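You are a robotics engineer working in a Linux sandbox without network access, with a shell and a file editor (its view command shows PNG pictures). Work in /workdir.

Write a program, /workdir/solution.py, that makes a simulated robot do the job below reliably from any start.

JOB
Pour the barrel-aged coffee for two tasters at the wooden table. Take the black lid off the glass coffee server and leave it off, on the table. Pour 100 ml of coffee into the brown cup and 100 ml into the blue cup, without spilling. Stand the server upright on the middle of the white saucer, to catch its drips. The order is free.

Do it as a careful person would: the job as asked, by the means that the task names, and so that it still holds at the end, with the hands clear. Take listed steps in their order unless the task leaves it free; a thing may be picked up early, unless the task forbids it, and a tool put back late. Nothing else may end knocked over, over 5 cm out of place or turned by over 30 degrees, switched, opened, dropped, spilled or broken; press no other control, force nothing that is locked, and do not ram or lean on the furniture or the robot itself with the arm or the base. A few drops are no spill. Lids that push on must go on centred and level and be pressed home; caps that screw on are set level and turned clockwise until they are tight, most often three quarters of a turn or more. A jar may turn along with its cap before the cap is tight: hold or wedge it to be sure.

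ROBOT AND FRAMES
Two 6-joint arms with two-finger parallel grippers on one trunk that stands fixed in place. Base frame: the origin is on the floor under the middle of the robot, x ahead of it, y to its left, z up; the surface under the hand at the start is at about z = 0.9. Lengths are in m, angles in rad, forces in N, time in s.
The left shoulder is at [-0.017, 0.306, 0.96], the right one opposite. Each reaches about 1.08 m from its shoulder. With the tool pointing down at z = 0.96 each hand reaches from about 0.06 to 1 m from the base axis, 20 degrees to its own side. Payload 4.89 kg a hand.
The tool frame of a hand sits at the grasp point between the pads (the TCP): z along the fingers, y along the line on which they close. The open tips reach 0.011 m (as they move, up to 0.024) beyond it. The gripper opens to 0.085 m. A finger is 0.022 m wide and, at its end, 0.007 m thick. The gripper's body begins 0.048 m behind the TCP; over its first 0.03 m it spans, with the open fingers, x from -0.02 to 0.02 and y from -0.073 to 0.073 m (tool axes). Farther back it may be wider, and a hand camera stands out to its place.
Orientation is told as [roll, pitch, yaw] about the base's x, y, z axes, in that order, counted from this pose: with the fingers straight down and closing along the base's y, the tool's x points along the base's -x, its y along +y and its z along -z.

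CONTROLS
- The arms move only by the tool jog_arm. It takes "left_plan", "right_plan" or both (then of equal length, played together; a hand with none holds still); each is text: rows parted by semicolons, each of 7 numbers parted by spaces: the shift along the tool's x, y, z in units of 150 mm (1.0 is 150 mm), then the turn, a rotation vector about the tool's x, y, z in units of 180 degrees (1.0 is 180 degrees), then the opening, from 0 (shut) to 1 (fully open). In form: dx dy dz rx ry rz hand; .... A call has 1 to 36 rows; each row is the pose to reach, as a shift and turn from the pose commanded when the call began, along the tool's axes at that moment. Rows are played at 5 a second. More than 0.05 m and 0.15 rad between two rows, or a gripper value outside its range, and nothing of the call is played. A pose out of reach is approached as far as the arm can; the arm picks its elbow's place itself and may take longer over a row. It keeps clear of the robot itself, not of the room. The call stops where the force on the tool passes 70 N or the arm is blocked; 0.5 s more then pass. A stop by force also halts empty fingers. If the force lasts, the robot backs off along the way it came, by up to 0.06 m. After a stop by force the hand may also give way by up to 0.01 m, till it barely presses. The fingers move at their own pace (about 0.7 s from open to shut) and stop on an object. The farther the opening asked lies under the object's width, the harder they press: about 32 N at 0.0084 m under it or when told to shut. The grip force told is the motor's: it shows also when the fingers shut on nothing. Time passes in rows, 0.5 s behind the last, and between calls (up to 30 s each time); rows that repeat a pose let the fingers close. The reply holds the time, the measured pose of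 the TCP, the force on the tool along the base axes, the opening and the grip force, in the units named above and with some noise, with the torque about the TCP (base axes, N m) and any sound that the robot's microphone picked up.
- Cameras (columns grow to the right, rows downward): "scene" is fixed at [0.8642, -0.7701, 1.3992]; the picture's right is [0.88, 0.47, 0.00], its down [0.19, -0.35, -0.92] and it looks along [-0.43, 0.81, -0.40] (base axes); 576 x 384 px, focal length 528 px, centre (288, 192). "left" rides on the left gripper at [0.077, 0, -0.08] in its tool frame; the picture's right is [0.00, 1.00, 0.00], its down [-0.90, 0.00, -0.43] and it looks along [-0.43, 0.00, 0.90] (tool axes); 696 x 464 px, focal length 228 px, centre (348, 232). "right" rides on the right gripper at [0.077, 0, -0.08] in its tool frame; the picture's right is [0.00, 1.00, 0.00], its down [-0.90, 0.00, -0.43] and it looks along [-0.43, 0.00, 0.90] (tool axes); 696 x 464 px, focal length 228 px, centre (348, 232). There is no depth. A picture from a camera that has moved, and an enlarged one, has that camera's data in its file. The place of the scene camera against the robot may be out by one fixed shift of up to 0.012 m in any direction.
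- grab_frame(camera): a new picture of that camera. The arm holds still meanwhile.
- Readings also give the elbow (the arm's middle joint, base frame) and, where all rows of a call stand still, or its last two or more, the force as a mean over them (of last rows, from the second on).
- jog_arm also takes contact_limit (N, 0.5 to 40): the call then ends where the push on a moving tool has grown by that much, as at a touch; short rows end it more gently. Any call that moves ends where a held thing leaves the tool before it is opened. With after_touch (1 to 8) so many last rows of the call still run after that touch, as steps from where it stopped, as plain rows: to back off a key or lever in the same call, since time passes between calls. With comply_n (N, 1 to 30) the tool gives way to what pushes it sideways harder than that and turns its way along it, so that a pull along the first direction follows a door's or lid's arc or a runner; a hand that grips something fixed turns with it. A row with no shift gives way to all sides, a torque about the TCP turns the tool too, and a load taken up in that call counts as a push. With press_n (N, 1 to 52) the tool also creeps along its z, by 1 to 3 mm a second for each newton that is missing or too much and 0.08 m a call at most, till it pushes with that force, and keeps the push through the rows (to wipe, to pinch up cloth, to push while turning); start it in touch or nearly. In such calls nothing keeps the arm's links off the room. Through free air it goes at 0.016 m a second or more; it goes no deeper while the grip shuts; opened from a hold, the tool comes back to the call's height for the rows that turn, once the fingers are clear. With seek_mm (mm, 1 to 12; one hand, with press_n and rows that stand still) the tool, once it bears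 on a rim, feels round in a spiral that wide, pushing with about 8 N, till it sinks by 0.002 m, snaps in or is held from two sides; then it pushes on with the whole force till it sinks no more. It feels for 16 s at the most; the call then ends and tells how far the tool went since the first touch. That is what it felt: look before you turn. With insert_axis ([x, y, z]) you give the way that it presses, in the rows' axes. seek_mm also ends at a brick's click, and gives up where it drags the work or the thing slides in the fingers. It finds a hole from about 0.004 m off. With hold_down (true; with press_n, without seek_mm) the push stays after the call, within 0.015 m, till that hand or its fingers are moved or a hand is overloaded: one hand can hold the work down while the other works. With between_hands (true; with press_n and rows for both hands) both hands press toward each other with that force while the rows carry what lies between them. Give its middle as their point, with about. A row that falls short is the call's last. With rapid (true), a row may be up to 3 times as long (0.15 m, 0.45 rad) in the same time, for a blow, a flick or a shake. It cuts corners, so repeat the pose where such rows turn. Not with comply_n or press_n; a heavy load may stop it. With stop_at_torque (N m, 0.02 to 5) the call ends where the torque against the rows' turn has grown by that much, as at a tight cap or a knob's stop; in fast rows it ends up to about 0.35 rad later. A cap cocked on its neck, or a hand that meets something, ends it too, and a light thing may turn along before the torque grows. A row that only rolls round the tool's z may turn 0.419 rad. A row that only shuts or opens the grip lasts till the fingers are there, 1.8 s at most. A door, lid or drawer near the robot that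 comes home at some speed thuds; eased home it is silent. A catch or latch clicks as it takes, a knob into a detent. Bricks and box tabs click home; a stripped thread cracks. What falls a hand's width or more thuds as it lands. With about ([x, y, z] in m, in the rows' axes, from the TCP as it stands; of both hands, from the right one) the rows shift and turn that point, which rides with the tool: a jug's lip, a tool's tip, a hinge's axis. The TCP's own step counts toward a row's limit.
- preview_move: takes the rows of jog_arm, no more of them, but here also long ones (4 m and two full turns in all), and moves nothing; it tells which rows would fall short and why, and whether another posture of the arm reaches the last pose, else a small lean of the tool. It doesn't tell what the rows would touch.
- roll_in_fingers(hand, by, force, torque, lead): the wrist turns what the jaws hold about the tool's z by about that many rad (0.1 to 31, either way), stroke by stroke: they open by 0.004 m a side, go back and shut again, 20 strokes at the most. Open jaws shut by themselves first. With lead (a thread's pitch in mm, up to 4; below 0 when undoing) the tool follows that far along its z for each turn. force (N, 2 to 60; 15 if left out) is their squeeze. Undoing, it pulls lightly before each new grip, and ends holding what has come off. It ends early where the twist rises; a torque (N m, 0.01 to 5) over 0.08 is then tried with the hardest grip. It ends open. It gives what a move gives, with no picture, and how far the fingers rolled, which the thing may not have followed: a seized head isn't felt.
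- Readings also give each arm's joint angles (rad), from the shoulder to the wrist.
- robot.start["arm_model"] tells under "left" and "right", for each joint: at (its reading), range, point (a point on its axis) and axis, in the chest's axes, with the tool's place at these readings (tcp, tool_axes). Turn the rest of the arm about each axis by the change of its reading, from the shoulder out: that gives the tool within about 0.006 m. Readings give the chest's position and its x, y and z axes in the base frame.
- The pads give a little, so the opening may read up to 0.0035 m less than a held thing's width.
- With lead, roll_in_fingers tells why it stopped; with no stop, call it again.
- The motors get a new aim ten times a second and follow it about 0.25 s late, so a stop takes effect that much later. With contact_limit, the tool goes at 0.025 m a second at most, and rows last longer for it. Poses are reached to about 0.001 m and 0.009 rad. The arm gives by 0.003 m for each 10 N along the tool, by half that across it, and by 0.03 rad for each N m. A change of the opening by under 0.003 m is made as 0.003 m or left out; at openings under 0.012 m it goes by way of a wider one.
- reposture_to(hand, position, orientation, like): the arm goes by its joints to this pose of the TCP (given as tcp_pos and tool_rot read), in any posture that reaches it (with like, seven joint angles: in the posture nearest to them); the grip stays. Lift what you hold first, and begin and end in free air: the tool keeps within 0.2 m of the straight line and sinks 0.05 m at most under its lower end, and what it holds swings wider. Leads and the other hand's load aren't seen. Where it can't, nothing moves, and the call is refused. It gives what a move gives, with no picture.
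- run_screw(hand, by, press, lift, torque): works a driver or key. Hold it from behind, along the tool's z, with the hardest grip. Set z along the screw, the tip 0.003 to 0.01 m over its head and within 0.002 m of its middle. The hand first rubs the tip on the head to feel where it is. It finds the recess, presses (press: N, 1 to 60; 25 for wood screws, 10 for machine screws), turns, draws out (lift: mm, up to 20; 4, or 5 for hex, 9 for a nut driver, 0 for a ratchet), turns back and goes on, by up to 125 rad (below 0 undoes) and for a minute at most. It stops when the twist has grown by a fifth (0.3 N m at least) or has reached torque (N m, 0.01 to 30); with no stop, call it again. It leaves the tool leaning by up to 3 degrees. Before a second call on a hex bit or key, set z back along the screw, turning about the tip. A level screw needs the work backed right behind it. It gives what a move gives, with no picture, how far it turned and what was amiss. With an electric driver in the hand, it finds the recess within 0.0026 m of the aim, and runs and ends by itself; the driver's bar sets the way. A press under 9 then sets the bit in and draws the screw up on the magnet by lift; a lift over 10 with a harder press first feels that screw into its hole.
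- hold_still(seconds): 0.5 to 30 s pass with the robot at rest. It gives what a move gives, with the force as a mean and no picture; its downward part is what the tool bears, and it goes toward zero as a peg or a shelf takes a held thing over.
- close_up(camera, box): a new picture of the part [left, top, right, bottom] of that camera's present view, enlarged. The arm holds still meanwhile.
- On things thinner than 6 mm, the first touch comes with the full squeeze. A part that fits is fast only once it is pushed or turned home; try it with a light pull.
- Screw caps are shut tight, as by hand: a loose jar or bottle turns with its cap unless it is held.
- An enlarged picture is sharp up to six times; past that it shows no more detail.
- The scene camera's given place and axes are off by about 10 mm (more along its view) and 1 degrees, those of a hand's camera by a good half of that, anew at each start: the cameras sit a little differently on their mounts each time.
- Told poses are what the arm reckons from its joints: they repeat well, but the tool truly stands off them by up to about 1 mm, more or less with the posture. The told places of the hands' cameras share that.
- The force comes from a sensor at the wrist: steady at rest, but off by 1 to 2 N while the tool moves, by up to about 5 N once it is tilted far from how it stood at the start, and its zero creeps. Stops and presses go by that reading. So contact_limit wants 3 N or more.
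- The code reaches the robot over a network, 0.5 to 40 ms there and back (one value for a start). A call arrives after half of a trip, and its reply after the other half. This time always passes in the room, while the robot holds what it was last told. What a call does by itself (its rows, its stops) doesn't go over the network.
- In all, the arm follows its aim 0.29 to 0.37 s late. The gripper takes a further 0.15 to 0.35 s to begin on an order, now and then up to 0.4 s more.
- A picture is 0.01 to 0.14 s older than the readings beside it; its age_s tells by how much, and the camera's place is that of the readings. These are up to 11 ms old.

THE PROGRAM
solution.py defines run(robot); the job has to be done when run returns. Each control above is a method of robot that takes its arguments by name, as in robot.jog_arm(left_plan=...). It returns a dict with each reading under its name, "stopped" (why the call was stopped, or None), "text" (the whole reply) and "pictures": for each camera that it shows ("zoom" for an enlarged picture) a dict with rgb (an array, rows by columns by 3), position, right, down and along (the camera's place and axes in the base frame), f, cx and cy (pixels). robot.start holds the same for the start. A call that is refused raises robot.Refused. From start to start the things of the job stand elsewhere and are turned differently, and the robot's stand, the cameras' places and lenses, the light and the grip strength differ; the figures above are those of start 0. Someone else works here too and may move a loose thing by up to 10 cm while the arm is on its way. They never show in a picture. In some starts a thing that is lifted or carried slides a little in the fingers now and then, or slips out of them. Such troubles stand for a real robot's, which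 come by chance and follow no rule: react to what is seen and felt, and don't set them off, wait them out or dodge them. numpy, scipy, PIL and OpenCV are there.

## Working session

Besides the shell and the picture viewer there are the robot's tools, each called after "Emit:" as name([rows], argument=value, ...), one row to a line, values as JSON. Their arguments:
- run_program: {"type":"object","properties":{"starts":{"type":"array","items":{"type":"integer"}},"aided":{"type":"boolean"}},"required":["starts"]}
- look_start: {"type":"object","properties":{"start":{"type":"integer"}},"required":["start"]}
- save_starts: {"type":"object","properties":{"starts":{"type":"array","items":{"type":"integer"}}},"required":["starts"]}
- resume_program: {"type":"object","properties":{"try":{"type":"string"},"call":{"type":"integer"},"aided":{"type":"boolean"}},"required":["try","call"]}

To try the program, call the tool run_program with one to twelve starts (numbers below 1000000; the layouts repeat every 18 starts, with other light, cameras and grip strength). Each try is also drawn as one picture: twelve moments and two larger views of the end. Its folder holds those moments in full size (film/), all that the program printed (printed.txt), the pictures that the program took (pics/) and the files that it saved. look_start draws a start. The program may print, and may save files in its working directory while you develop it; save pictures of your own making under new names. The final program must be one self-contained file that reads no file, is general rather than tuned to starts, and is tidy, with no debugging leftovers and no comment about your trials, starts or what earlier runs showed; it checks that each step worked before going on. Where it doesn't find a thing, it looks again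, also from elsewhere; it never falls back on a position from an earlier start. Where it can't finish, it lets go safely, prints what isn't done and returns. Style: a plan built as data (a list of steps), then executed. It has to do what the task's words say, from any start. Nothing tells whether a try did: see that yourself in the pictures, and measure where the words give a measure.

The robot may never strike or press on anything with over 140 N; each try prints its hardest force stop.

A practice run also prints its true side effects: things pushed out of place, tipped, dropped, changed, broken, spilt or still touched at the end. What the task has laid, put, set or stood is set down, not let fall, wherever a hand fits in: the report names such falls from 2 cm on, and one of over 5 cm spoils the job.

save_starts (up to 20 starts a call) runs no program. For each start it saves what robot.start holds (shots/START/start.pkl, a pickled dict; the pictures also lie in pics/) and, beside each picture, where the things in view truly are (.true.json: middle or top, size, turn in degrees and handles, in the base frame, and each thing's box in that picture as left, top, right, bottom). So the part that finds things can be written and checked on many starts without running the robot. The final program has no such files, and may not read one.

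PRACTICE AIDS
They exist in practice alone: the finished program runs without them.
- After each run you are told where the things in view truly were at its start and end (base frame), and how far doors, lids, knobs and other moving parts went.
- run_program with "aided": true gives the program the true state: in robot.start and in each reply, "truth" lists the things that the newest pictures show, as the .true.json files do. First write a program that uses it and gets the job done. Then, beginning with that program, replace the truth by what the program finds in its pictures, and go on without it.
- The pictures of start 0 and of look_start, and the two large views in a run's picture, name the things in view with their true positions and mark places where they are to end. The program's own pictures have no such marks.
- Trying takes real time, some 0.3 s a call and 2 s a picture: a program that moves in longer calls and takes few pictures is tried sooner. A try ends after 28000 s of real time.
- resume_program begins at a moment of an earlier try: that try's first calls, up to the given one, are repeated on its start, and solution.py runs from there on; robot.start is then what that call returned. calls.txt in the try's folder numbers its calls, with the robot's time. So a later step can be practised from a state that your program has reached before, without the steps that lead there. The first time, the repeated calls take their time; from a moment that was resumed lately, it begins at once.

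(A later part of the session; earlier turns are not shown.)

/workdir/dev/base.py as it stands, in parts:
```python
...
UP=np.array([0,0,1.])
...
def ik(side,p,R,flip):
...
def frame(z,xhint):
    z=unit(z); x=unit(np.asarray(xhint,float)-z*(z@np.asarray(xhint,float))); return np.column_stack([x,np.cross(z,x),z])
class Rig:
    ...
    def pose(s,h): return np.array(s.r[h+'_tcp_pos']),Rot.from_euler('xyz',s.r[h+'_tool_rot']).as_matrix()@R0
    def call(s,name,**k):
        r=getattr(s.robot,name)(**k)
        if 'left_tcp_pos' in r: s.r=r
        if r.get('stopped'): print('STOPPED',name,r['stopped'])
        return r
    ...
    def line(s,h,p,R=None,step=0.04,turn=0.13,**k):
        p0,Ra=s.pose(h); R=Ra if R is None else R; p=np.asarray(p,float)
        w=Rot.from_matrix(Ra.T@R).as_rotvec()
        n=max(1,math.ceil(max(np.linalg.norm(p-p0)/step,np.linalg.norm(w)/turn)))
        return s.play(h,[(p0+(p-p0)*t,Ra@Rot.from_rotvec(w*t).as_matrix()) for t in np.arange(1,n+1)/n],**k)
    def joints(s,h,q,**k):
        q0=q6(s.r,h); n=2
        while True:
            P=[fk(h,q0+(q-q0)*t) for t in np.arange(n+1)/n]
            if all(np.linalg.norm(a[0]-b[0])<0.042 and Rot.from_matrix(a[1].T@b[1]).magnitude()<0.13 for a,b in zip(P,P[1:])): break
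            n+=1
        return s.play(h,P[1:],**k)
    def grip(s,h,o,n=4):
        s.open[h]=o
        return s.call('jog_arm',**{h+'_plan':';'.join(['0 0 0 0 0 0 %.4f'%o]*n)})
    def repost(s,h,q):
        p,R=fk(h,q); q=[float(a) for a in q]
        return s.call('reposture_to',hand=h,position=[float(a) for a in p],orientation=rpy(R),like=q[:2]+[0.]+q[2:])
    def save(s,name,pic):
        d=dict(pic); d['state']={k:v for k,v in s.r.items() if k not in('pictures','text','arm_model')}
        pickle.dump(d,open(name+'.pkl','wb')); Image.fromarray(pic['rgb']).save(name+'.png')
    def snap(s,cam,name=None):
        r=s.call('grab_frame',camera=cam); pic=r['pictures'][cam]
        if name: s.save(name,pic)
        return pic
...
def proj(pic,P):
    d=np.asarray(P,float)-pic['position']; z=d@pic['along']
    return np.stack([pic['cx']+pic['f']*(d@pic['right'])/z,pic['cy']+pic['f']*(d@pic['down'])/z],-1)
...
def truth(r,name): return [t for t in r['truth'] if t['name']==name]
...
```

View /workdir/runs/003_start2/film.png

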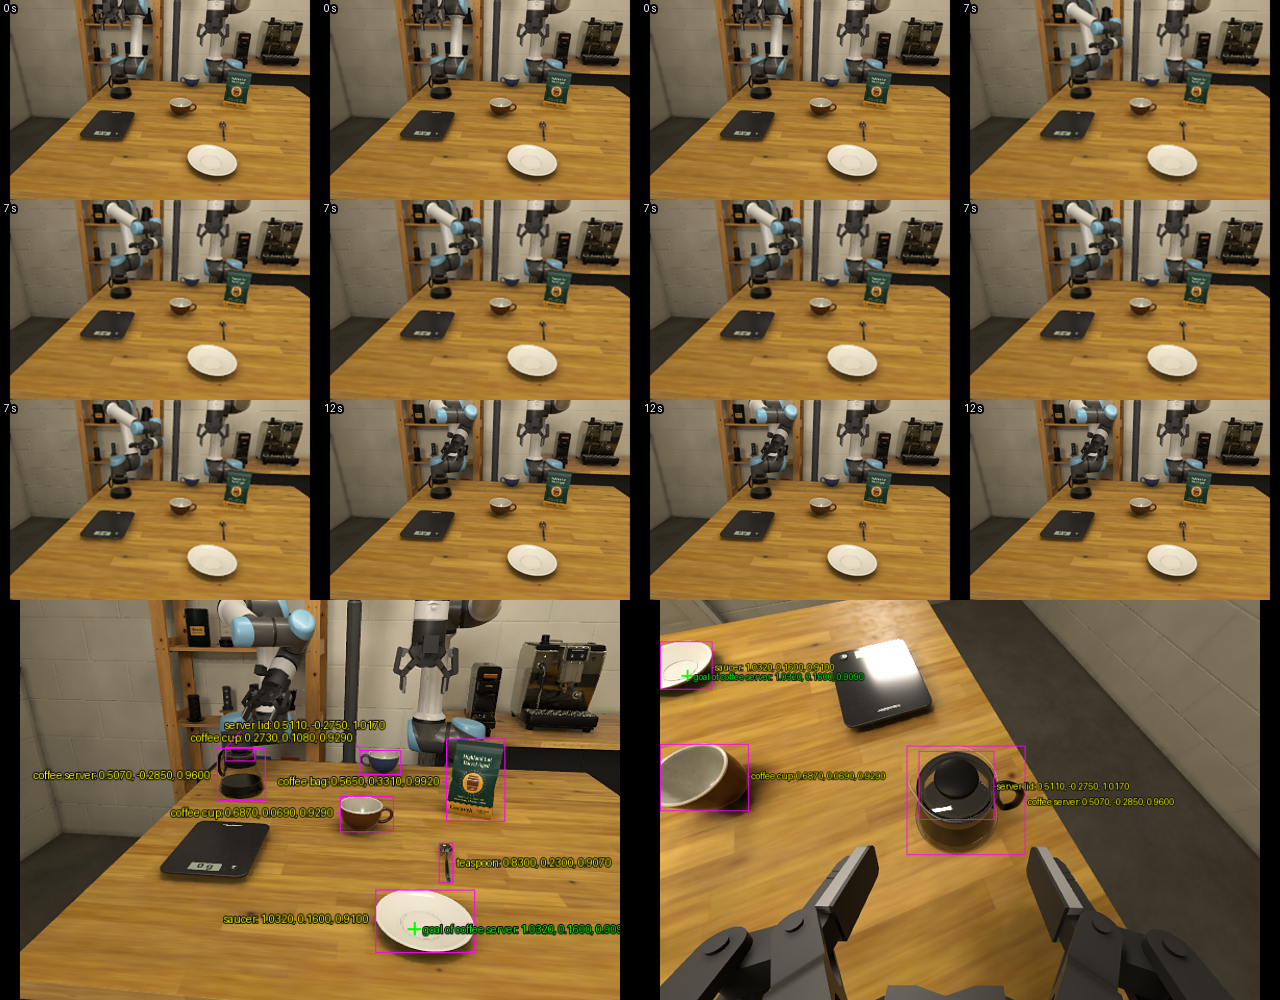

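View /workdir/runs/003_start2/v1z.png

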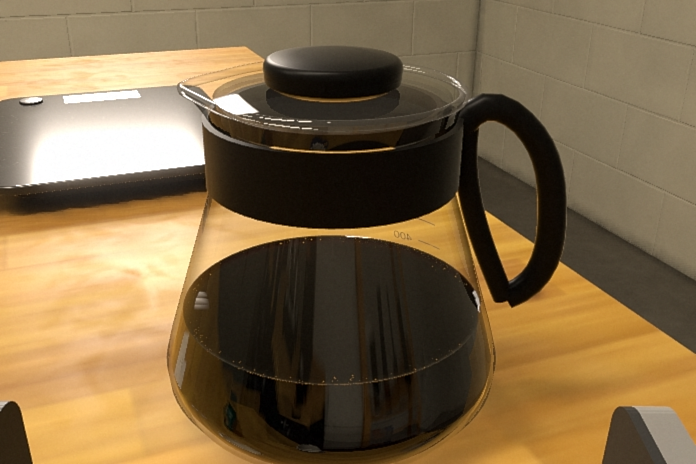

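View /workdir/runs/003_start2/v2z.png

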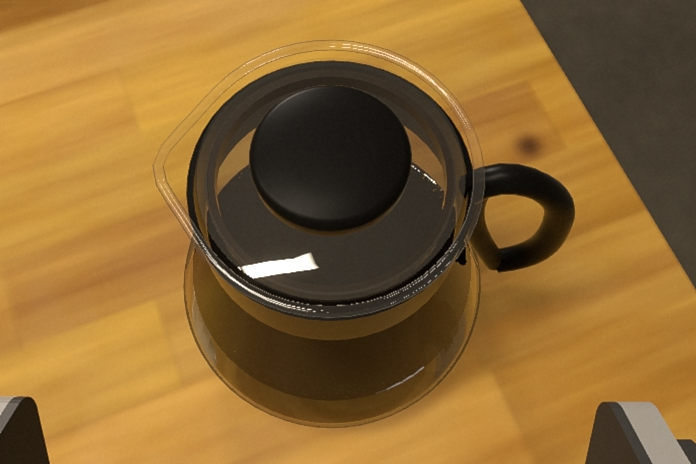

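View /workdir/runs/003_start2/z_scene.png

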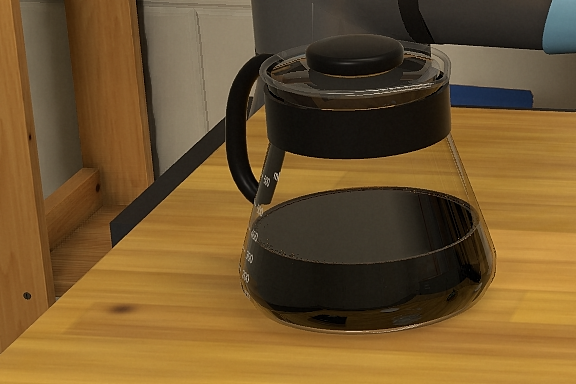

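```bash
cd /workdir; cat > dev/rect.py <<'E'
import sys; sys.path.insert(0,'dev')
from base import *
def rect(pic,o,ex,ey,xr,yr,s=5000,step=0.01):
    xs=np.arange(xr[0],xr[1],1/s); ys=np.arange(yr[1],yr[0],-1/s)
    P=o+xs[None,:,None]*ex+ys[:,None,None]*ey
    uv=proj(pic,P).astype(np.float32)-0.5
    im=cv2.remap(pic['rgb'],uv[...,0],uv[...,1],cv2.INTER_LINEAR)
    im=(255*(im/255.)**0.6).astype(np.uint8); ov=im.copy()
    for x in np.arange(math.ceil(xr[0]/step)*step,xr[1],step):
        u=int((x-xr[0])*s); cv2.line(ov,(u,0),(u,len(ys)),(0,255,255),1); cv2.putText(im,'%d'%round(x*1000),(u-8,12),0,0.4,(255,0,0)); cv2.putText(ov,'%d'%round(x*1000),(u-8,12),0,0.4,(255,0,0))
    for y in np.arange(math.ceil(yr[0]/step)*step,yr[1],step):
        v=int((yr[1]-y)*s); cv2.line(ov,(0,v),(len(xs),v),(0,255,255),1); cv2.putText(im,'%d'%round(y*1000),(0,v+4),0,0.4,(255,0,0)); cv2.putText(ov,'%d'%round(y*1000),(0,v+4),0,0.4,(255,0,0))
    return cv2.addWeighted(im,0.7,ov,0.3,0)
if __name__=='__main__':
    pic=pickle.load(open('runs/003_start2/v1z.pkl','rb'))
    a=math.radians(248); e=np.array([math.cos(a),math.sin(a),0])
    Image.fromarray(rect(pic,np.array([0.511,-0.275,0.9]),e,UP,(-0.075,0.1),(-0.02,0.145),6000)).save('dev/o.png')
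E
python3 dev/rect.py
```

```text
(no output)
```

View /workdir/dev/o.png

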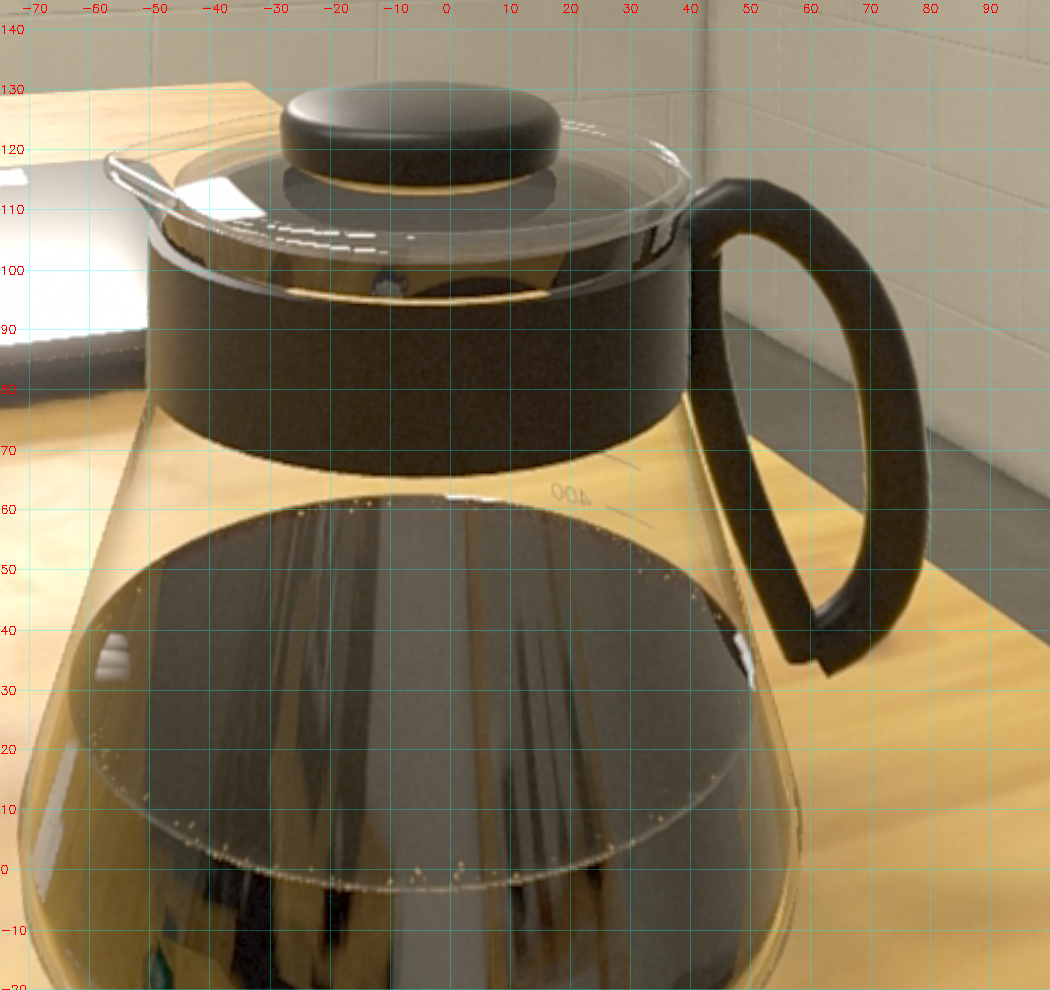

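```bash
cd /workdir; cat >> dev/base.py <<'E'
def hdir(a): return np.array([math.cos(a),math.sin(a),0])
def brief(g,h,tag=''):
    r=g.r; print(tag,'t',r['time'],r[h+'_tcp_pos'],r[h+'_tool_rot'],'F',r[h+'_contact_force'],'M',r[h+'_moment'],'w',r[h+'_gripper_width'],r[h+'_finger_force'],{k:v for k,v in r.items() if not k.startswith(('left','right','chest')) and k not in('text','pictures','truth','time','stopped','arm_model')})
def zoomat(g,cam,c,size,name):
    pic=g.robot.start['pictures']['scene'] if cam=='scene' else g.snap(cam)
    u,v=proj(pic,c); w=size*pic['f']/np.linalg.norm(c-pic['position'])
    H,W=pic['rgb'].shape[:2]; w=min(w,H/2); u=min(max(u,1.5*w),W-1.5*w); v=min(max(v,w),H-w)
    r=g.call('close_up',camera=cam,box=[int(u-w*1.5),int(v-w),int(u+w*1.5),int(v+w)]); g.save(name,r['pictures']['zoom']); return r
def handle_pose(axis,az,alpha,r,z,cam=1):
    e=hdir(az); zt=-e*math.cos(alpha)-UP*math.sin(alpha); xt=cam*(-e*math.sin(alpha)+UP*math.cos(alpha))
    return np.array([axis[0],axis[1],0.9])+r*e+z*UP-0.005*zt,frame(zt,xt)
E
cat > dev/x2.py <<'E'
def run(robot):
    g=Rig(robot); h='right'
    lid=truth(robot.start,'server lid')[0]; c=np.array(lid['centre']); az=math.radians(lid['yaw']+180)
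    R=frame(-UP,hdir(az+math.pi))
    g.open[h]=0.064/0.085
    g.line(h,[c[0],c[1],1.15],R); g.line(h,[c[0],c[1],1.055],R); brief(g,h,'above')
    g.line(h,[c[0],c[1],1.025],R,step=0.002,contact_limit=4); brief(g,h,'touch')
    p,_=g.pose(h); g.line(h,p+[0,0,0.004],R); 
    g.grip(h,0.3); brief(g,h,'grip'); zoomat(g,'scene',c,0.08,'a1'); g.snap(h,'a1h')
    p,_=g.pose(h)
    for k in range(1,4):
        g.line(h,p+[0,0,0.005*k],R); brief(g,h,'lift')
    g.line(h,p+[0,0,0.06],R); brief(g,h,'lift'); zoomat(g,'scene',c+[0,0,0.04],0.08,'a2')
    print(g.call('hold_still',seconds=3)['text'])
    g.line(h,[0.35,-0.25,p[2]+0.06],R); g.line(h,[0.35,-0.25,0.95],R); g.line(h,[0.35,-0.25,0.92],R,step=0.002,contact_limit=4); brief(g,h,'set')
    g.grip(h,0.75); g.line(h,[0.35,-0.25,1.15],R); g.snap(h,'a3h')
    p,R=handle_pose(c,az,math.pi/2,0.072,0.090,-1)
    print(ik(h,p,R,1))
    g.open[h]=0.5
    g.joints(h,ik(h,p+[0,0,0.15],R,1)); g.snap(h,'a4h'); g.line(h,p,R,step=0.02); brief(g,h,'at handle'); g.snap(h,'a5h')
    for k in range(3): g.call('hold_still',seconds=3); brief(g,h,'zero')
    g.grip(h,0); brief(g,h,'grip');  zoomat(g,'scene',c-[0,0,0.03],0.11,'a6')
    g.line(h,p+[0,0,0.05],R,step=0.005); brief(g,h,'lift')
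    for k in range(4):
        g.call('hold_still',seconds=3); brief(g,h,'hold'); print(truth(zoomat(g,'scene',c,0.11,'a7_%d'%k),'coffee server'))
    g.snap(h,'a8h')
E
cat dev/base.py dev/x2.py > solution.py
```

```text
(no output)
```

Emit:
run_program(starts=[12], aided=true)

```text
start 12: the program ran to its end; ended at 66 s after 38 calls; force stops 0; side effects: server is still touched; picture: runs/004_start12/film.png
truly, at the start (base frame, m): coffee server middle [0.52, -0.073, 0.96], turned 132.0 degrees; coffee cup middle [0.308, 0.008, 0.929], turned -172.0 degrees; coffee cup middle [0.688, 0.127, 0.929], turned 90.0 degrees; saucer middle [0.857, -0.049, 0.91], turned -1.0 degrees; coffee bag middle [0.508, 0.217, 0.992], turned 71.0 degrees; server lid middle [0.513, -0.065, 1.017], turned 133.0 degrees
truly, at the end (base frame, m): coffee server middle [0.53, -0.084, 0.981], turned 133.0 degrees; coffee cup middle [0.308, 0.008, 0.929], turned -172.0 degrees; coffee cup middle [0.688, 0.127, 0.929], turned 90.0 degrees; saucer middle [0.857, -0.049, 0.91], turned -1.0 degrees; coffee bag middle [0.508, 0.217, 0.992], turned 71.0 degrees; server lid middle [0.35, -0.25, 0.911], turned 133.0 degrees; kitchen scale middle [0.84, -0.23, 0.909], turned 90.0 degrees; kitchen scale tare button middle [0.926, -0.175, 0.919], slid to -0.0 (shut 0.0, open 0.002); teaspoon middle [0.83, 0.23, 0.907], turned 174.0 degrees
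truly, parts that move: kitchen scale tare button slides from 0 (shut) to 2 (open) mm: -0 at the start, -0 to -0 on the way, -0 at the end
], [0.0, 1.0, 0.0], [0.0, 0.0, 1.0]]
STOPPED jog_arm stopped in row 11 (right hand): the force on the tool changed by as much as was asked; the commanded pose now lies on the row's line, as far along as the tool got
set t 22.9 [0.3503, -0.2504, 0.9333] [0.002, -0.002, -0.822] F [-0.3, 0.1, 1.0] M [-0.01, -0.07, 0.01] w 0.0456 37.0 {'stopped in row 11 (right hand)': "the force on the tool changed by as much as was asked; the commanded pose now lies on the row's line, as far along as the tool got"}
[ 0.31133187  0.24408489  1.67939199  1.92347688  1.57079633 -2.00995604]
at handle t 35.3 [0.5607, -0.1173, 0.9942] [0.002, -0.002, 2.318] F [-0.3, 0.4, 0.8] M [-0.06, -0.05, 0.01] w 0.0429 0.0 {}
zero t 39.0 [0.5609, -0.1175, 0.9944] [0.002, 0.0, 2.318] F [-0.3, 0.0, 0.7] M [0.0, -0.04, 0.02] w 0.0429 0.0 {}
zero t 42.5 [0.5608, -0.1175, 0.9944] [0.002, 0.0, 2.318] F [-0.3, 0.1, 0.8] M [-0.02, -0.04, 0.01] w 0.0429 0.0 {}
zero t 46.0 [0.5609, -0.1175, 0.9944] [0.002, 0.0, 2.318] F [-0.3, 0.1, 0.9] M [-0.02, -0.04, 0.02] w 0.0429 0.1 {}
grip t 48.0 [0.5609, -0.1175, 0.9945] [-0.002, -0.007, 2.318] F [-0.5, 1.4, 0.7] M [-0.02, -0.02, -0.01] w 0.0099 38.4 {}
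lift t 50.9 [0.5618, -0.1173, 1.0452] [0.004, 0.002, 2.327] F [-1.0, 0.5, -3.5] M [-0.04, -0.11, -0.03] w 0.0099 38.5 {}
hold t 54.4 [0.5619, -0.1173, 1.0452] [0.004, 0.002, 2.327] F [-0.7, 0.3, -3.3] M [-0.01, -0.05, -0.02] w 0.0099 38.5 {}
[{'name': 'coffee server', 'centre': [0.53, -0.084, 0.981], 'size': [0.147, 0.124, 0.119], 'yaw': 133.0, 'tilt': 27, 'foot_top_z': [0.894, 1.068], 'handles': [[0.567, -0.123, 1.02]]}]
hold t 58.1 [0.5619, -0.1173, 1.0452] [0.004, 0.0, 2.327] F [-0.9, 0.4, -3.1] M [-0.02, -0.08, -0.01] w 0.0099 37.7 {}
[{'name': 'coffee server', 'centre': [0.53, -0.084, 0.981], 'size': [0.147, 0.124, 0.119], 'yaw': 133.0, 'tilt': 27, 'foot_top_z': [0.894, 1.068], 'handles': [[0.567, -0.123, 1.02]]}]
hold t 61.8 [0.5619, -0.1173, 1.0453] [0.004, 0.0, 2.327] F [-0.6, 0.4, -2.9] M [-0.01, 0.0, -0.01] w 0.0099 37.3 {}
[{'name': 'coffee server', 'centre': [0.53, -0.084, 0.981], 'size': [0.147, 0.124, 0.119], 'yaw': 133.0, 'tilt': 27, 'foot_top_z': [0.894, 1.068], 'handles': [[0.567, -0.123, 1.02]]}]
hold t 65.4 [0.5619, -0.1173, 1.0453] [0.004, 0.0, 2.327] F [-0.6, 0.2, -3.2] M [0.02, -0.02, -0.02] w 0.0099 38.0 {}
[{'name': 'coffee server', 'centre': [0.53, -0.084, 0.981], 'size': [0.147, 0.124, 0.119], 'yaw': 133.0, 'tilt': 27, 'foot_top_z': [0.894, 1.068], 'handles': [[0.567, -0.123, 1.02]]}]
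```

```bash
cd /workdir; cat > dev/mont.py <<'E'
import sys
from PIL import Image, ImageDraw
def mont(files,cols,w=640,out='dev/o.png'):
    ims=[Image.open(f).convert('RGB') for f in files]
    h=int(w*2/3); rows=(len(ims)+cols-1)//cols
    M=Image.new('RGB',(w*cols,h*rows))
    for j,(im,f) in enumerate(zip(ims,files)):
        im=im.resize((w,int(w*im.size[1]/im.size[0])),Image.LANCZOS); ImageDraw.Draw(im).text((3,3),f.split('/')[-1],fill=(255,0,255)); M.paste(im,((j%cols)*w,(j//cols)*h))
    M.save(out)
if __name__=='__main__': mont(sys.argv[3:],int(sys.argv[1]),int(sys.argv[2]))
E
cd runs/004_start12; head -c 2500 printed.txt | cut -c1-170; cd ../..; python3 dev/mont.py 3 560 runs/004_start12/{a1,a2,a4h,a5h,a6,a7_0}.png
```

```text
above t 3.3 [0.5135, -0.0648, 1.0556] [0.005, 0.004, -0.815] F [-0.2, -0.3, 0.1] M [0.03, -0.04, 0.0] w 0.0645 0.0 {}
STOPPED jog_arm stopped in row 13 (right hand): the force on the tool changed by as much as was asked; the commanded pose now lies on the row's line, as far along as the 
touch t 6.4 [0.5135, -0.0648, 1.0349] [0.005, 0.004, -0.815] F [-0.1, 0.0, 1.4] M [-0.01, -0.01, 0.0] w 0.0645 0.2 {'stopped in row 13 (right hand)': "the force on the to
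grip t 9.2 [0.5126, -0.0652, 1.0397] [-0.005, -0.002, -0.824] F [0.1, 0.4, 2.6] M [0.05, -0.03, -0.01] w 0.0456 38.6 {'heard': 'pop'}
lift t 10.4 [0.5128, -0.0652, 1.0437] [-0.005, -0.002, -0.824] F [0.0, 0.5, -0.3] M [-0.08, -0.01, -0.01] w 0.0456 37.9 {}
lift t 11.2 [0.5125, -0.0652, 1.05] [0.002, -0.005, -0.815] F [-0.2, 0.2, -0.7] M [-0.02, -0.01, -0.02] w 0.0456 37.5 {}
lift t 12.0 [0.5126, -0.0652, 1.0546] [0.005, 0.004, -0.824] F [-0.2, 0.3, -0.7] M [-0.05, -0.03, -0.01] w 0.0456 38.4 {}
lift t 13.0 [0.5125, -0.0654, 1.0994] [-0.005, -0.002, -0.815] F [-0.1, 0.2, -0.9] M [-0.03, -0.02, -0.02] w 0.0456 38.0 {}
time: 16.7
left_tcp_pos: [0.4443, 0.1651, 1.2274]
left_tool_rot: [0.0, 0.0, 0.0]
left_contact_force: [-0.2, -0.3, 0.1]
left_mean force: [-0.12, -0.51, 0.06]
left_moment: [0.04, -0.04, 0.01]
left_gripper_width: 0.0852
left_finger_force: 0.0
left_joint angles: [0.29, -0.098, 0.0, 1.445, 1.347, 1.571, 0.29]
left_elbow: [0.0189, 0.425, 1.3829]
right_tcp_pos: [0.5126, -0.0653, 1.0994]
right_tool_rot: [-0.005, -0.002, -0.815]
right_contact_force: [-0.1, 0.0, -0.5]
right_mean force: [-0.22, 0.13, -0.44]
right_moment: [0.0, -0.02, -0.02]
right_gripper_width: 0.0456
right_finger_force: 37.9
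right_joint angles: [0.431, 0.166, 0.0, 1.499, 1.662, 1.574, 1.246]
right_elbow: [0.121, -0.3839, 1.3789]
chest position: [-0.0002, 0.0, 0.96]
chest axes: [[1.0, 0.0, 0.0], [0.0, 1.0, 0.0], [0.0, 0.0, 1.0]]
STOPPED jog_arm stopped in row 11 (right hand): the force on the tool changed by as much as was asked; the commanded pose now lies on the row's line, as far along as the 
set t 22.9 [0.3503, -0.2504, 0.9333] [0.002, -0.002, -0.822] F [-0.3, 0.1, 1.0] M [-0.01, -0.07, 0.01] w 0.0456 37.0 {'stopped in row 11 (right hand)': "the force on the 
[ 0.31133187  0.24408489  1.679391
```

View /workdir/dev/o.png

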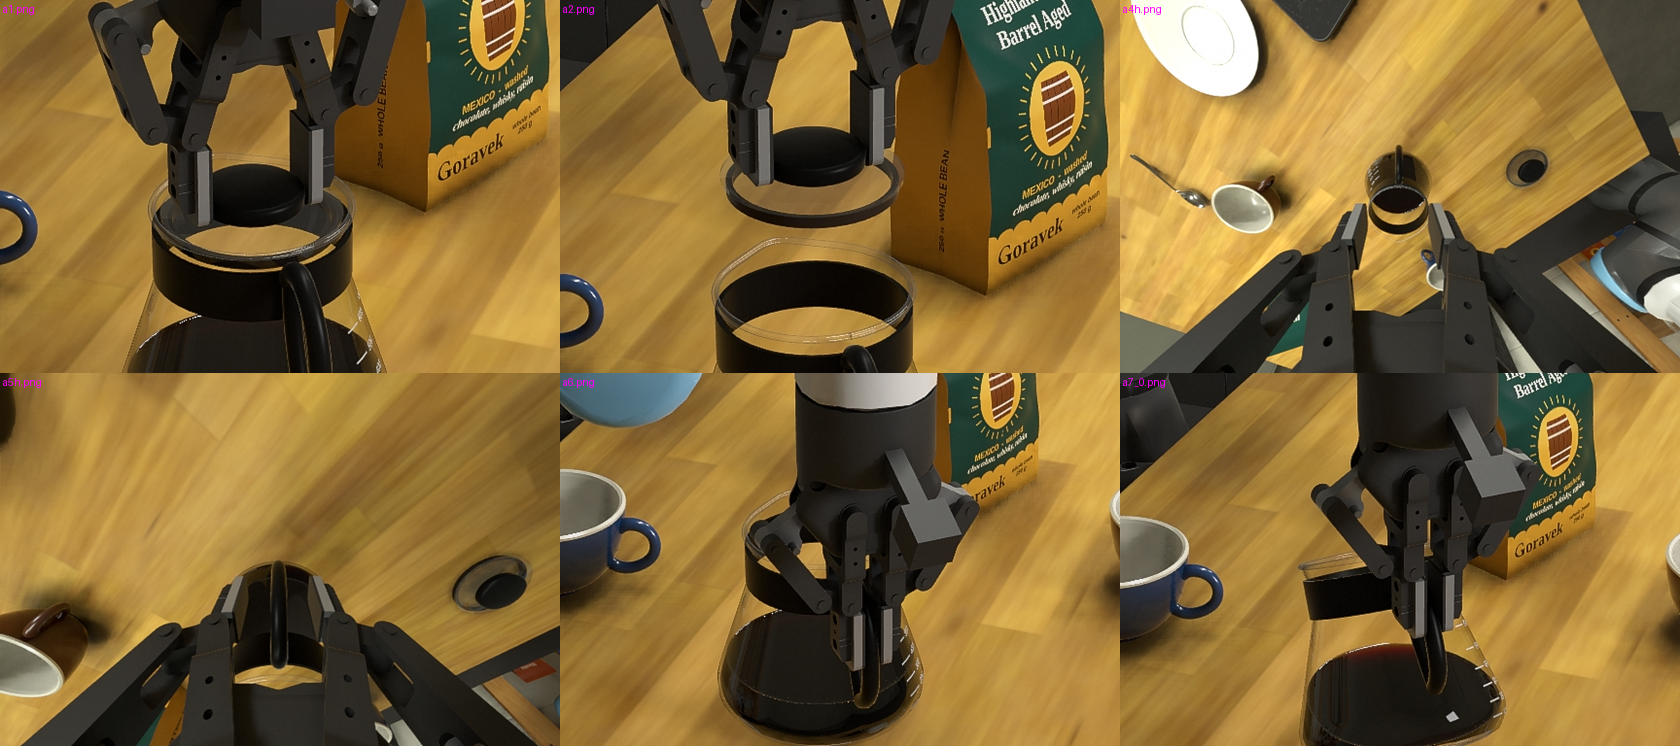

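```bash
cd /workdir; cat runs/004_start12/calls.txt | tr '\n' ';'; cat > dev/x3.py <<'E'
def server_now(g,cam='scene'):
    t=truth(g.call('grab_frame',camera=cam),'coffee server')[0]
    az=math.radians(t['yaw']+180); return np.array(t['centre'])-0.0113*hdir(az),az,t
def run(robot):
    g=Rig(robot); h='right'
    for i,(al,r,z) in enumerate([(90,.078,.072),(90,.074,.055),(60,.074,.085),(45,.072,.07),(45,.072,.055),(30,.072,.07)]):
        c,az,t=server_now(g); print('GRIP',al,r,z,t)
        p,R=handle_pose(c,az,math.radians(al),r,z,-1)
        g.open[h]=0.4
        q=ik(h,p-0.08*R[:,2],R,1); print(q)
        g.joints(h,q); g.line(h,p,R,step=0.02); g.call('hold_still',seconds=1); brief(g,h,'zero')
        g.grip(h,0); brief(g,h,'grip'); zoomat(g,'scene',c,0.10,'g%d'%i)
        for dz in(0.003,0.006,0.012,0.02):
            g.line(h,p+[0,0,dz],R,step=0.002); brief(g,h,'lift')
        g.call('hold_still',seconds=2); brief(g,h,'hold'); print(server_now(g)[2])
        g.line(h,p,R,step=0.003); g.grip(h,0.4); g.line(h,p-0.08*R[:,2],R)
E
cat dev/base.py dev/x3.py > solution.py
```

```text
1 2.1 s jog_arm;2 3.3 s jog_arm;3 6.4 s jog_arm;4 7.2 s jog_arm;5 9.2 s jog_arm;6 9.2 s close_up;7 9.4 s grab_frame;8 10.4 s jog_arm;9 11.2 s jog_arm;10 12.0 s jog_arm;11 13.0 s jog_arm;12 13.0 s close_up;13 16.7 s hold_still;14 18.7 s jog_arm;15 20.1 s jog_arm;16 22.9 s jog_arm;17 24.9 s jog_arm;18 26.9 s jog_arm;19 26.9 s grab_frame;20 32.8 s jog_arm;21 32.8 s grab_frame;22 35.3 s jog_arm;23 35.3 s grab_frame;24 39.0 s hold_still;25 42.5 s hold_still;26 46.0 s hold_still;27 48.0 s jog_arm;28 48.0 s close_up;29 50.9 s jog_arm;30 54.4 s hold_still;31 54.4 s close_up;32 58.1 s hold_still;33 58.1 s close_up;34 61.8 s hold_still;35 61.8 s close_up;36 65.4 s hold_still;37 65.4 s close_up;38 65.6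 s grab_frame;
```

Emit:
resume_program(try="004_start12", call=21, aided=true)

```text
start 12: the program crashed; ended at 39 s after 5 calls; force stops 0; side effects: server is still touched; picture: runs/005_start12/film.png
truly, at the start (base frame, m): coffee server middle [0.52, -0.073, 0.96], turned 132.0 degrees; coffee cup middle [0.308, 0.008, 0.929], turned -172.0 degrees; coffee cup middle [0.688, 0.127, 0.929], turned 90.0 degrees; saucer middle [0.857, -0.049, 0.91], turned -1.0 degrees; coffee bag middle [0.508, 0.217, 0.992], turned 71.0 degrees; server lid middle [0.513, -0.065, 1.017], turned 133.0 degrees
truly, at the end (base frame, m): coffee server middle [0.52, -0.074, 0.96], turned 132.0 degrees; coffee cup middle [0.308, 0.008, 0.929], turned -172.0 degrees; coffee cup middle [0.688, 0.127, 0.929], turned 90.0 degrees; saucer middle [0.857, -0.049, 0.91], turned -1.0 degrees; server lid middle [0.35, -0.25, 0.911], turned 133.0 degrees; coffee bag middle [0.508, 0.217, 0.992], turned 71.0 degrees; kitchen scale middle [0.84, -0.23, 0.909], turned 90.0 degrees; kitchen scale tare button middle [0.926, -0.175, 0.919], slid to -0.0 (shut 0.0, open 0.002); teaspoon middle [0.83, 0.23, 0.907], turned 174.0 degrees
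truly, parts that move: kitchen scale tare button slides from 0 (shut) to 2 (open) mm: -0 at the start, -0 to -0 on the way, -0 at the end
GRIP 90 0.078 0.072 {'name': 'coffee server', 'centre': [0.52, -0.074, 0.96], 'size': [0.147, 0.124, 0.119], 'yaw': 132.0, 'tilt': 0, 'foot_top_z': [0.9, 1.019], 'handles': [[0.564, -0.122, 0.97]]}
[ 0.30011212  0.20234765  1.56701871  1.76936636  1.57079633 -2.00372249]
zero t 37.0 [0.565, -0.1239, 0.9774] [0.002, 0.0, 2.302] F [-0.2, 0.5, 1.0] M [-0.09, -0.03, 0.01] w 0.0336 0.1 {}
grip t 39.0 [0.565, -0.1239, 0.9774] [0.002, 0.0, 2.302] F [0.0, 0.2, 0.8] M [-0.06, -0.04, 0.0] w 0.0105 38.1 {}
Traceback (most recent call last):
  File "solution.py", line 129, in run
    g.grip(h,0); brief(g,h,'grip'); zoomat(g,'scene',c,0.10,'g%d'%i)
                                    ~~~~~~^^^^^^^^^^^^^^^^^^^^^^^^^^
  File "solution.py", line 111, in zoomat
    pic=g.robot.start['pictures']['scene'] if cam=='scene' else g.snap(cam)
        ~~~~~~~~~~~~~~~~~~~~~~~~~^^^^^^^^^
KeyError: 'scene'
```

```bash
cd /workdir; python3 - <<'E'
s=open('dev/base.py').read()
s=s.replace("pic=g.robot.start['pictures']['scene'] if cam=='scene' else g.snap(cam)","if cam=='scene' and not hasattr(g,'sc'): g.sc=g.snap(cam)\n    pic=g.sc if cam=='scene' else g.snap(cam)")
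s=s.replace("print('STOPPED',name,r['stopped'])","print('STOPPED',name,r['stopped'][:110])")
s=s.replace("not k.startswith(('left','right','chest'))","not k.startswith(('left','right','chest','stopped'))")
s=s.replace("'F',r[h+'_contact_force']","'F',r.get(h+'_mean force',r[h+'_contact_force'])")
open('dev/base.py','w').write(s)
E
cat dev/base.py dev/x3.py > solution.py
```

```text
(no output)
```

Emit:
resume_program(try="004_start12", call=21, aided=true)

```text
start 12: the program ran to its end; ended at 147 s after 91 calls; force stops 0; side effects: none; picture: runs/006_start12/film.png
truly, at the start (base frame, m): coffee server middle [0.52, -0.073, 0.96], turned 132.0 degrees; coffee cup middle [0.308, 0.008, 0.929], turned -172.0 degrees; coffee cup middle [0.688, 0.127, 0.929], turned 90.0 degrees; saucer middle [0.857, -0.049, 0.91], turned -1.0 degrees; coffee bag middle [0.508, 0.217, 0.992], turned 71.0 degrees; server lid middle [0.513, -0.065, 1.017], turned 133.0 degrees
truly, at the end (base frame, m): coffee server middle [0.519, -0.075, 0.96], turned 133.0 degrees; coffee cup middle [0.308, 0.008, 0.929], turned -172.0 degrees; coffee cup middle [0.688, 0.127, 0.929], turned 90.0 degrees; saucer middle [0.857, -0.049, 0.91], turned -1.0 degrees; kitchen scale middle [0.84, -0.23, 0.909], turned 90.0 degrees; coffee bag middle [0.508, 0.217, 0.992], turned 71.0 degrees; server lid middle [0.35, -0.25, 0.911], turned 133.0 degrees; kitchen scale tare button middle [0.926, -0.175, 0.919], slid to -0.0 (shut 0.0, open 0.002)
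truly, parts that move: kitchen scale tare button slides from 0 (shut) to 2 (open) mm: -0 at the start, -0 to -0 on the way, -0 at the end
lt': 0, 'foot_top_z': [0.9, 1.019], 'handles': [[0.565, -0.124, 0.97]]}
[-0.00531261  0.47800282  1.3364691   1.21328946  1.03028337 -2.49793265]
zero t 112.9 [0.5638, -0.1229, 0.9582] [-0.002, -0.782, 2.323] F [-0.1, -0.83, -0.54] M [0.13, 0.07, -0.06] w 0.0345 0.1 {}
grip t 114.9 [0.5642, -0.1234, 0.9588] [-0.002, -0.782, 2.323] F [0.8, -1.85, 0.86] M [0.13, 0.06, -0.05] w 0.0096 37.7 {}
lift t 116.1 [0.5638, -0.1219, 0.9598] [0.0, -0.775, 2.325] F [0.1, -1.4, -4.9] M [-0.06, -0.06, -0.02] w 0.0096 37.7 {}
lift t 117.3 [0.5629, -0.123, 0.9644] [0.002, -0.782, 2.323] F [-0.2, -0.1, -6.1] M [-0.22, -0.2, -0.05] w 0.0096 37.9 {}
lift t 118.7 [0.5642, -0.1239, 0.9716] [-0.004, -0.798, 2.319] F [-0.5, -0.7, -6.7] M [-0.13, -0.18, -0.11] w 0.0096 37.5 {}
lift t 120.1 [0.5639, -0.1229, 0.9784] [-0.005, -0.785, 2.321] F [0.0, -0.7, -6.1] M [-0.18, -0.18, -0.06] w 0.0096 37.6 {}
hold t 122.6 [0.564, -0.123, 0.9784] [-0.003, -0.785, 2.32] F [-0.04, -0.67, -6.29] M [-0.18, -0.19, -0.05] w 0.0096 37.6 {}
{'name': 'coffee server', 'centre': [0.52, -0.075, 0.979], 'size': [0.147, 0.124, 0.119], 'yaw': 133.0, 'tilt': 0, 'foot_top_z': [0.919, 1.039], 'handles': [[0.564, -0.124, 0.99]]}
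GRIP 30 0.072 0.07 {'name': 'coffee server', 'centre': [0.519, -0.075, 0.96], 'size': [0.147, 0.124, 0.119], 'yaw': 133.0, 'tilt': 0, 'foot_top_z': [0.9, 1.019], 'handles': [[0.564, -0.123, 0.97]]}
[-0.05867014  0.61276766  1.20545162  0.92080013  0.93023104 -2.69668992]
zero t 132.0 [0.5637, -0.123, 0.9725] [0.003, -1.051, 2.323] F [0.15, -1.41, -0.58] M [0.16, 0.11, -0.13] w 0.0345 0.1 {}
grip t 134.0 [0.5637, -0.123, 0.9725] [0.001, -1.051, 2.325] F [0.14, -1.35, -0.44] M [0.15, 0.07, -0.13] w 0.0096 38.2 {}
lift t 135.2 [0.5627, -0.1222, 0.9742] [0.005, -1.044, 2.316] F [-0.4, -1.5, -3.7] M [0.08, 0.02, -0.14] w 0.0096 38.2 {}
lift t 136.4 [0.5626, -0.1223, 0.9788] [0.0, -1.047, 2.321] F [-0.3, -1.2, -4.6] M [0.11, 0.1, -0.09] w 0.0096 37.7 {}
lift t 137.8 [0.5646, -0.1235, 0.9853] [-0.002, -1.042, 2.321] F [-0.6, -0.5, -5.0] M [-0.03, -0.1, -0.19] w 0.0096 38.0 {}
lift t 139.2 [0.5631, -0.1224, 0.9923] [0.002, -1.05, 2.318] F [-0.4, -1.5, -4.6] M [-0.01, -0.03, -0.13] w 0.0096 38.0 {}
hold t 141.7 [0.5631, -0.1224, 0.9923] [0.002, -1.05, 2.32] F [-0.36, -1.39, -4.79] M [0.03, 0.04, -0.1] w 0.0096 37.3 {}
{'name': 'coffee server', 'centre': [0.52, -0.076, 0.968], 'size': [0.147, 0.124, 0.119], 'yaw': 133.0, 'tilt': 9, 'foot_top_z': [0.897, 1.039], 'handles': [[0.563, -0.122, 0.989]]}
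```

```bash
cd /workdir; grep -E "^(GRIP|zero|hold|\{)" runs/006_start12/printed.txt | sed -E "s/'size': [^]]*\], //; s/'name': 'coffee server', //; s/'handles.*//" | cut -c1-150; python3 dev/mont.py 3 500 runs/006_start12/g?.png
```

```text
GRIP 90 0.078 0.072 {'centre': [0.52, -0.074, 0.96], 'yaw': 132.0, 'tilt': 0, 'foot_top_z': [0.9, 1.019], 
zero t 37.0 [0.5648, -0.1237, 0.9776] [0.002, 0.0, 2.302] F [-0.14, 0.31, 0.77] M [-0.09, -0.03, 0.01] w 0.0336 0.1 {}
hold t 46.5 [0.5647, -0.124, 0.9972] [-0.002, -0.002, 2.309] F [-0.8, 0.23, -3.04] M [-0.12, -0.07, 0.0] w 0.0105 37.5 {}
{'centre': [0.519, -0.074, 0.969], 'yaw': 132.0, 'tilt': 10, 'foot_top_z': [0.897, 1.04], 
GRIP 90 0.074 0.055 {'centre': [0.52, -0.074, 0.96], 'yaw': 132.0, 'tilt': 0, 'foot_top_z': [0.9, 1.019], 
zero t 55.3 [0.5625, -0.1202, 0.9655] [-0.005, -0.007, 2.307] F [-1.4, -1.02, 12.44] M [0.14, -0.01, 0.04] w 0.0339 0.0 {}
hold t 65.3 [0.5616, -0.1215, 0.9792] [0.016, 0.007, 2.307] F [0.31, -0.08, -3.98] M [-0.23, -0.15, -0.03] w 0.0099 38.0 {}
{'centre': [0.519, -0.075, 0.966], 'yaw': 132.0, 'tilt': 7, 'foot_top_z': [0.897, 1.034], 
GRIP 60 0.074 0.085 {'centre': [0.52, -0.076, 0.96], 'yaw': 133.0, 'tilt': 0, 'foot_top_z': [0.9, 1.019], 
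zero t 75.7 [0.5646, -0.1231, 0.9891] [0.002, -0.525, 2.326] F [0.07, -0.27, -0.06] M [0.03, 0.09, 0.01] w 0.0345 0.0 {}
hold t 84.8 [0.5648, -0.1235, 1.0093] [-0.002, -0.524, 2.319] F [-1.01, 0.1, -4.26] M [-0.04, -0.02, -0.02] w 0.0099 37.6 {}
{'centre': [0.522, -0.078, 0.969], 'yaw': 133.0, 'tilt': 10, 'foot_top_z': [0.897, 1.04], 
GRIP 45 0.072 0.07 {'centre': [0.52, -0.076, 0.96], 'yaw': 133.0, 'tilt': 0, 'foot_top_z': [0.9, 1.019], 
zero t 94.2 [0.5641, -0.1229, 0.974] [0.002, -0.792, 2.32] F [0.17, -0.9, -0.46] M [0.07, 0.05, -0.03] w 0.0345 0.0 {}
hold t 103.5 [0.5641, -0.1234, 0.9939] [-0.005, -0.789, 2.323] F [-0.36, -0.14, -4.34] M [0.15, 0.06, -0.13] w 0.0099 37.3 {}
{'centre': [0.522, -0.078, 0.968], 'yaw': 133.0, 'tilt': 10, 'foot_top_z': [0.897, 1.04], 
GRIP 45 0.072 0.055 {'centre': [0.52, -0.076, 0.96], 'yaw': 133.0, 'tilt': 0, 'foot_top_z': [0.9, 1.019], 
zero t 112.9 [0.5638, -0.1229, 0.9582] [-0.002, -0.782, 2.323] F [-0.1, -0.83, -0.54] M [0.13, 0.07, -0.06] w 0.0345 0.1 {}
hold t 122.6 [0.564, -0.123, 0.9784] [-0.003, -0.785, 2.32] F [-0.04, -0.67, -6.29] M [-0.18, -0.19, -0.05] w 0.0096 37.6 {}
{'centre': [0.52, -0.075, 0.979], 'yaw': 133.0, 'tilt': 0, 'foot_top_z': [0.919, 1.039], 
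GRIP 30 0.072 0.07 {'centre': [0.519, -0.075, 0.96], 'yaw': 133.0, 'tilt': 0, 'foot_top_z': [0.9, 1.019], 
zero t 132.0 [0.5637, -0.123, 0.9725] [0.003, -1.051, 2.323] F [0.15, -1.41, -0.58] M [0.16, 0.11, -0.13] w 0.0345 0.1 {}
hold t 141.7 [0.5631, -0.1224, 0.9923] [0.002, -1.05, 2.32] F [-0.36, -1.39, -4.79] M [0.03, 0.04, -0.1] w 0.0096 37.3 {}
{'centre': [0.52, -0.076, 0.968], 'yaw': 133.0, 'tilt': 9, 'foot_top_z': [0.897, 1.039], 
```

View /workdir/dev/o.png

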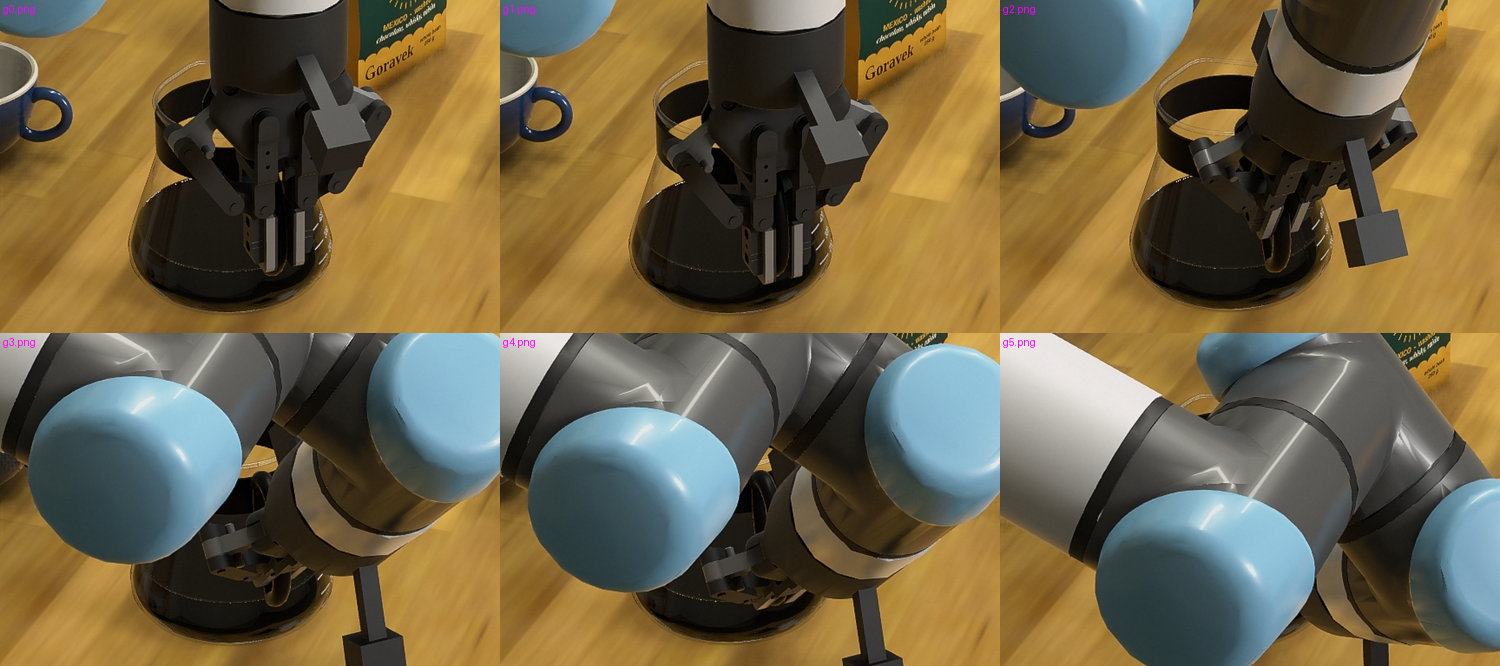

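```bash
cd /workdir; pip list 2>/dev/null | head -30; cat >> dev/base.py <<'E'
def server_now(g,cam='scene'):
    t=truth(g.call('grab_frame',camera=cam),'coffee server')
    if not t: t=truth(g.call('grab_frame',camera='left'),'coffee server')
    if not t: t=truth(g.call('grab_frame',camera='right'),'coffee server')
    t=t[0]; az=math.radians(t['yaw']+180); return np.array(t['centre'])-0.0113*hdir(az),az,t
def hook_pose(axis,az,alpha,r,z,sgn,lean=math.radians(12),depth=0.012,cam=1):
    e=hdir(az); t=sgn*np.cross(UP,e); w=UP*math.cos(lean)-e*math.sin(lean)
    zt=t*math.cos(alpha)-w*math.sin(alpha); xt=cam*(t*math.sin(alpha)+w*math.cos(alpha))
    return np.array([axis[0],axis[1],0.9])+r*e+z*UP-depth*zt,frame(zt,xt)
def short(t): return t['centre'],t['yaw'],'tilt',t['tilt']
def loadtest(g,c,az,lift):
    h='left'; R=frame(-UP,-hdir(az+math.pi/2))
    if abs(ik(h,np.array([c[0],c[1],1.1]),R,1)[5])>1.8: R=frame(-UP,hdir(az+math.pi/2))
    p=np.array([c[0],c[1],1.019+lift+0.024])-0.044*hdir(az); g.open[h]=0
    g.line(h,p+[0,0,0.12],R); g.line(h,p+[0,0,0.003],R,step=0.03); z=g.call('hold_still',seconds=1.5)['left_mean force'][2]; out=[]
    for d in(0.002,0.004,0.006,0.008,0.011,0.014,0.018,0.022):
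        g.line(h,p-[0,0,d],R,step=0.002); r=g.call('hold_still',seconds=1); out.append((round(p[2]-r['left_tcp_pos'][2],4),round(r['left_mean force'][2]-z,1),r['right_gripper_width']))
    g.line(h,p+[0,0,0.15],R); print('LOAD',out,short(server_now(g)[2]))
E
cat > dev/x4.py <<'E'
def run(robot):
    g=Rig(robot); h='right'
    for i,(al,r,z) in enumerate([(15,.078,.075),(40,.078,.075),(15,.0765,.085)]):
        c,az,t=server_now(g); print('GRIP',al,r,z,short(t))
        p,R=hook_pose(c,az,math.radians(al),r,z,1,depth=0.006)
        g.open[h]=0.02/0.085
        q=ik(h,p-0.06*R[:,2],R,-1); print(q)
        if i==0: g.repost(h,ik(h,p-0.06*R[:,2]+[0,0,0.15],R,-1))
        g.joints(h,q); g.snap(h,'h%da'%i); g.line(h,p,R,step=0.01,contact_limit=6); g.call('hold_still',seconds=1); brief(g,h,'zero')
        g.grip(h,0); brief(g,h,'grip'); zoomat(g,'scene',c,0.10,'h%db'%i); g.snap(h,'h%dc'%i)
        g.line(h,p+[0,0,0.035],R,step=0.003); g.call('hold_still',seconds=2); brief(g,h,'hold'); print(short(server_now(g)[2]))
        loadtest(g,c,az,0.035)
        g.line(h,p,R,step=0.003); g.grip(h,0.02/0.085); g.line(h,p-0.06*R[:,2],R)
E
cat dev/base.py dev/x4.py > solution.py
```

```text
(no output)
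```

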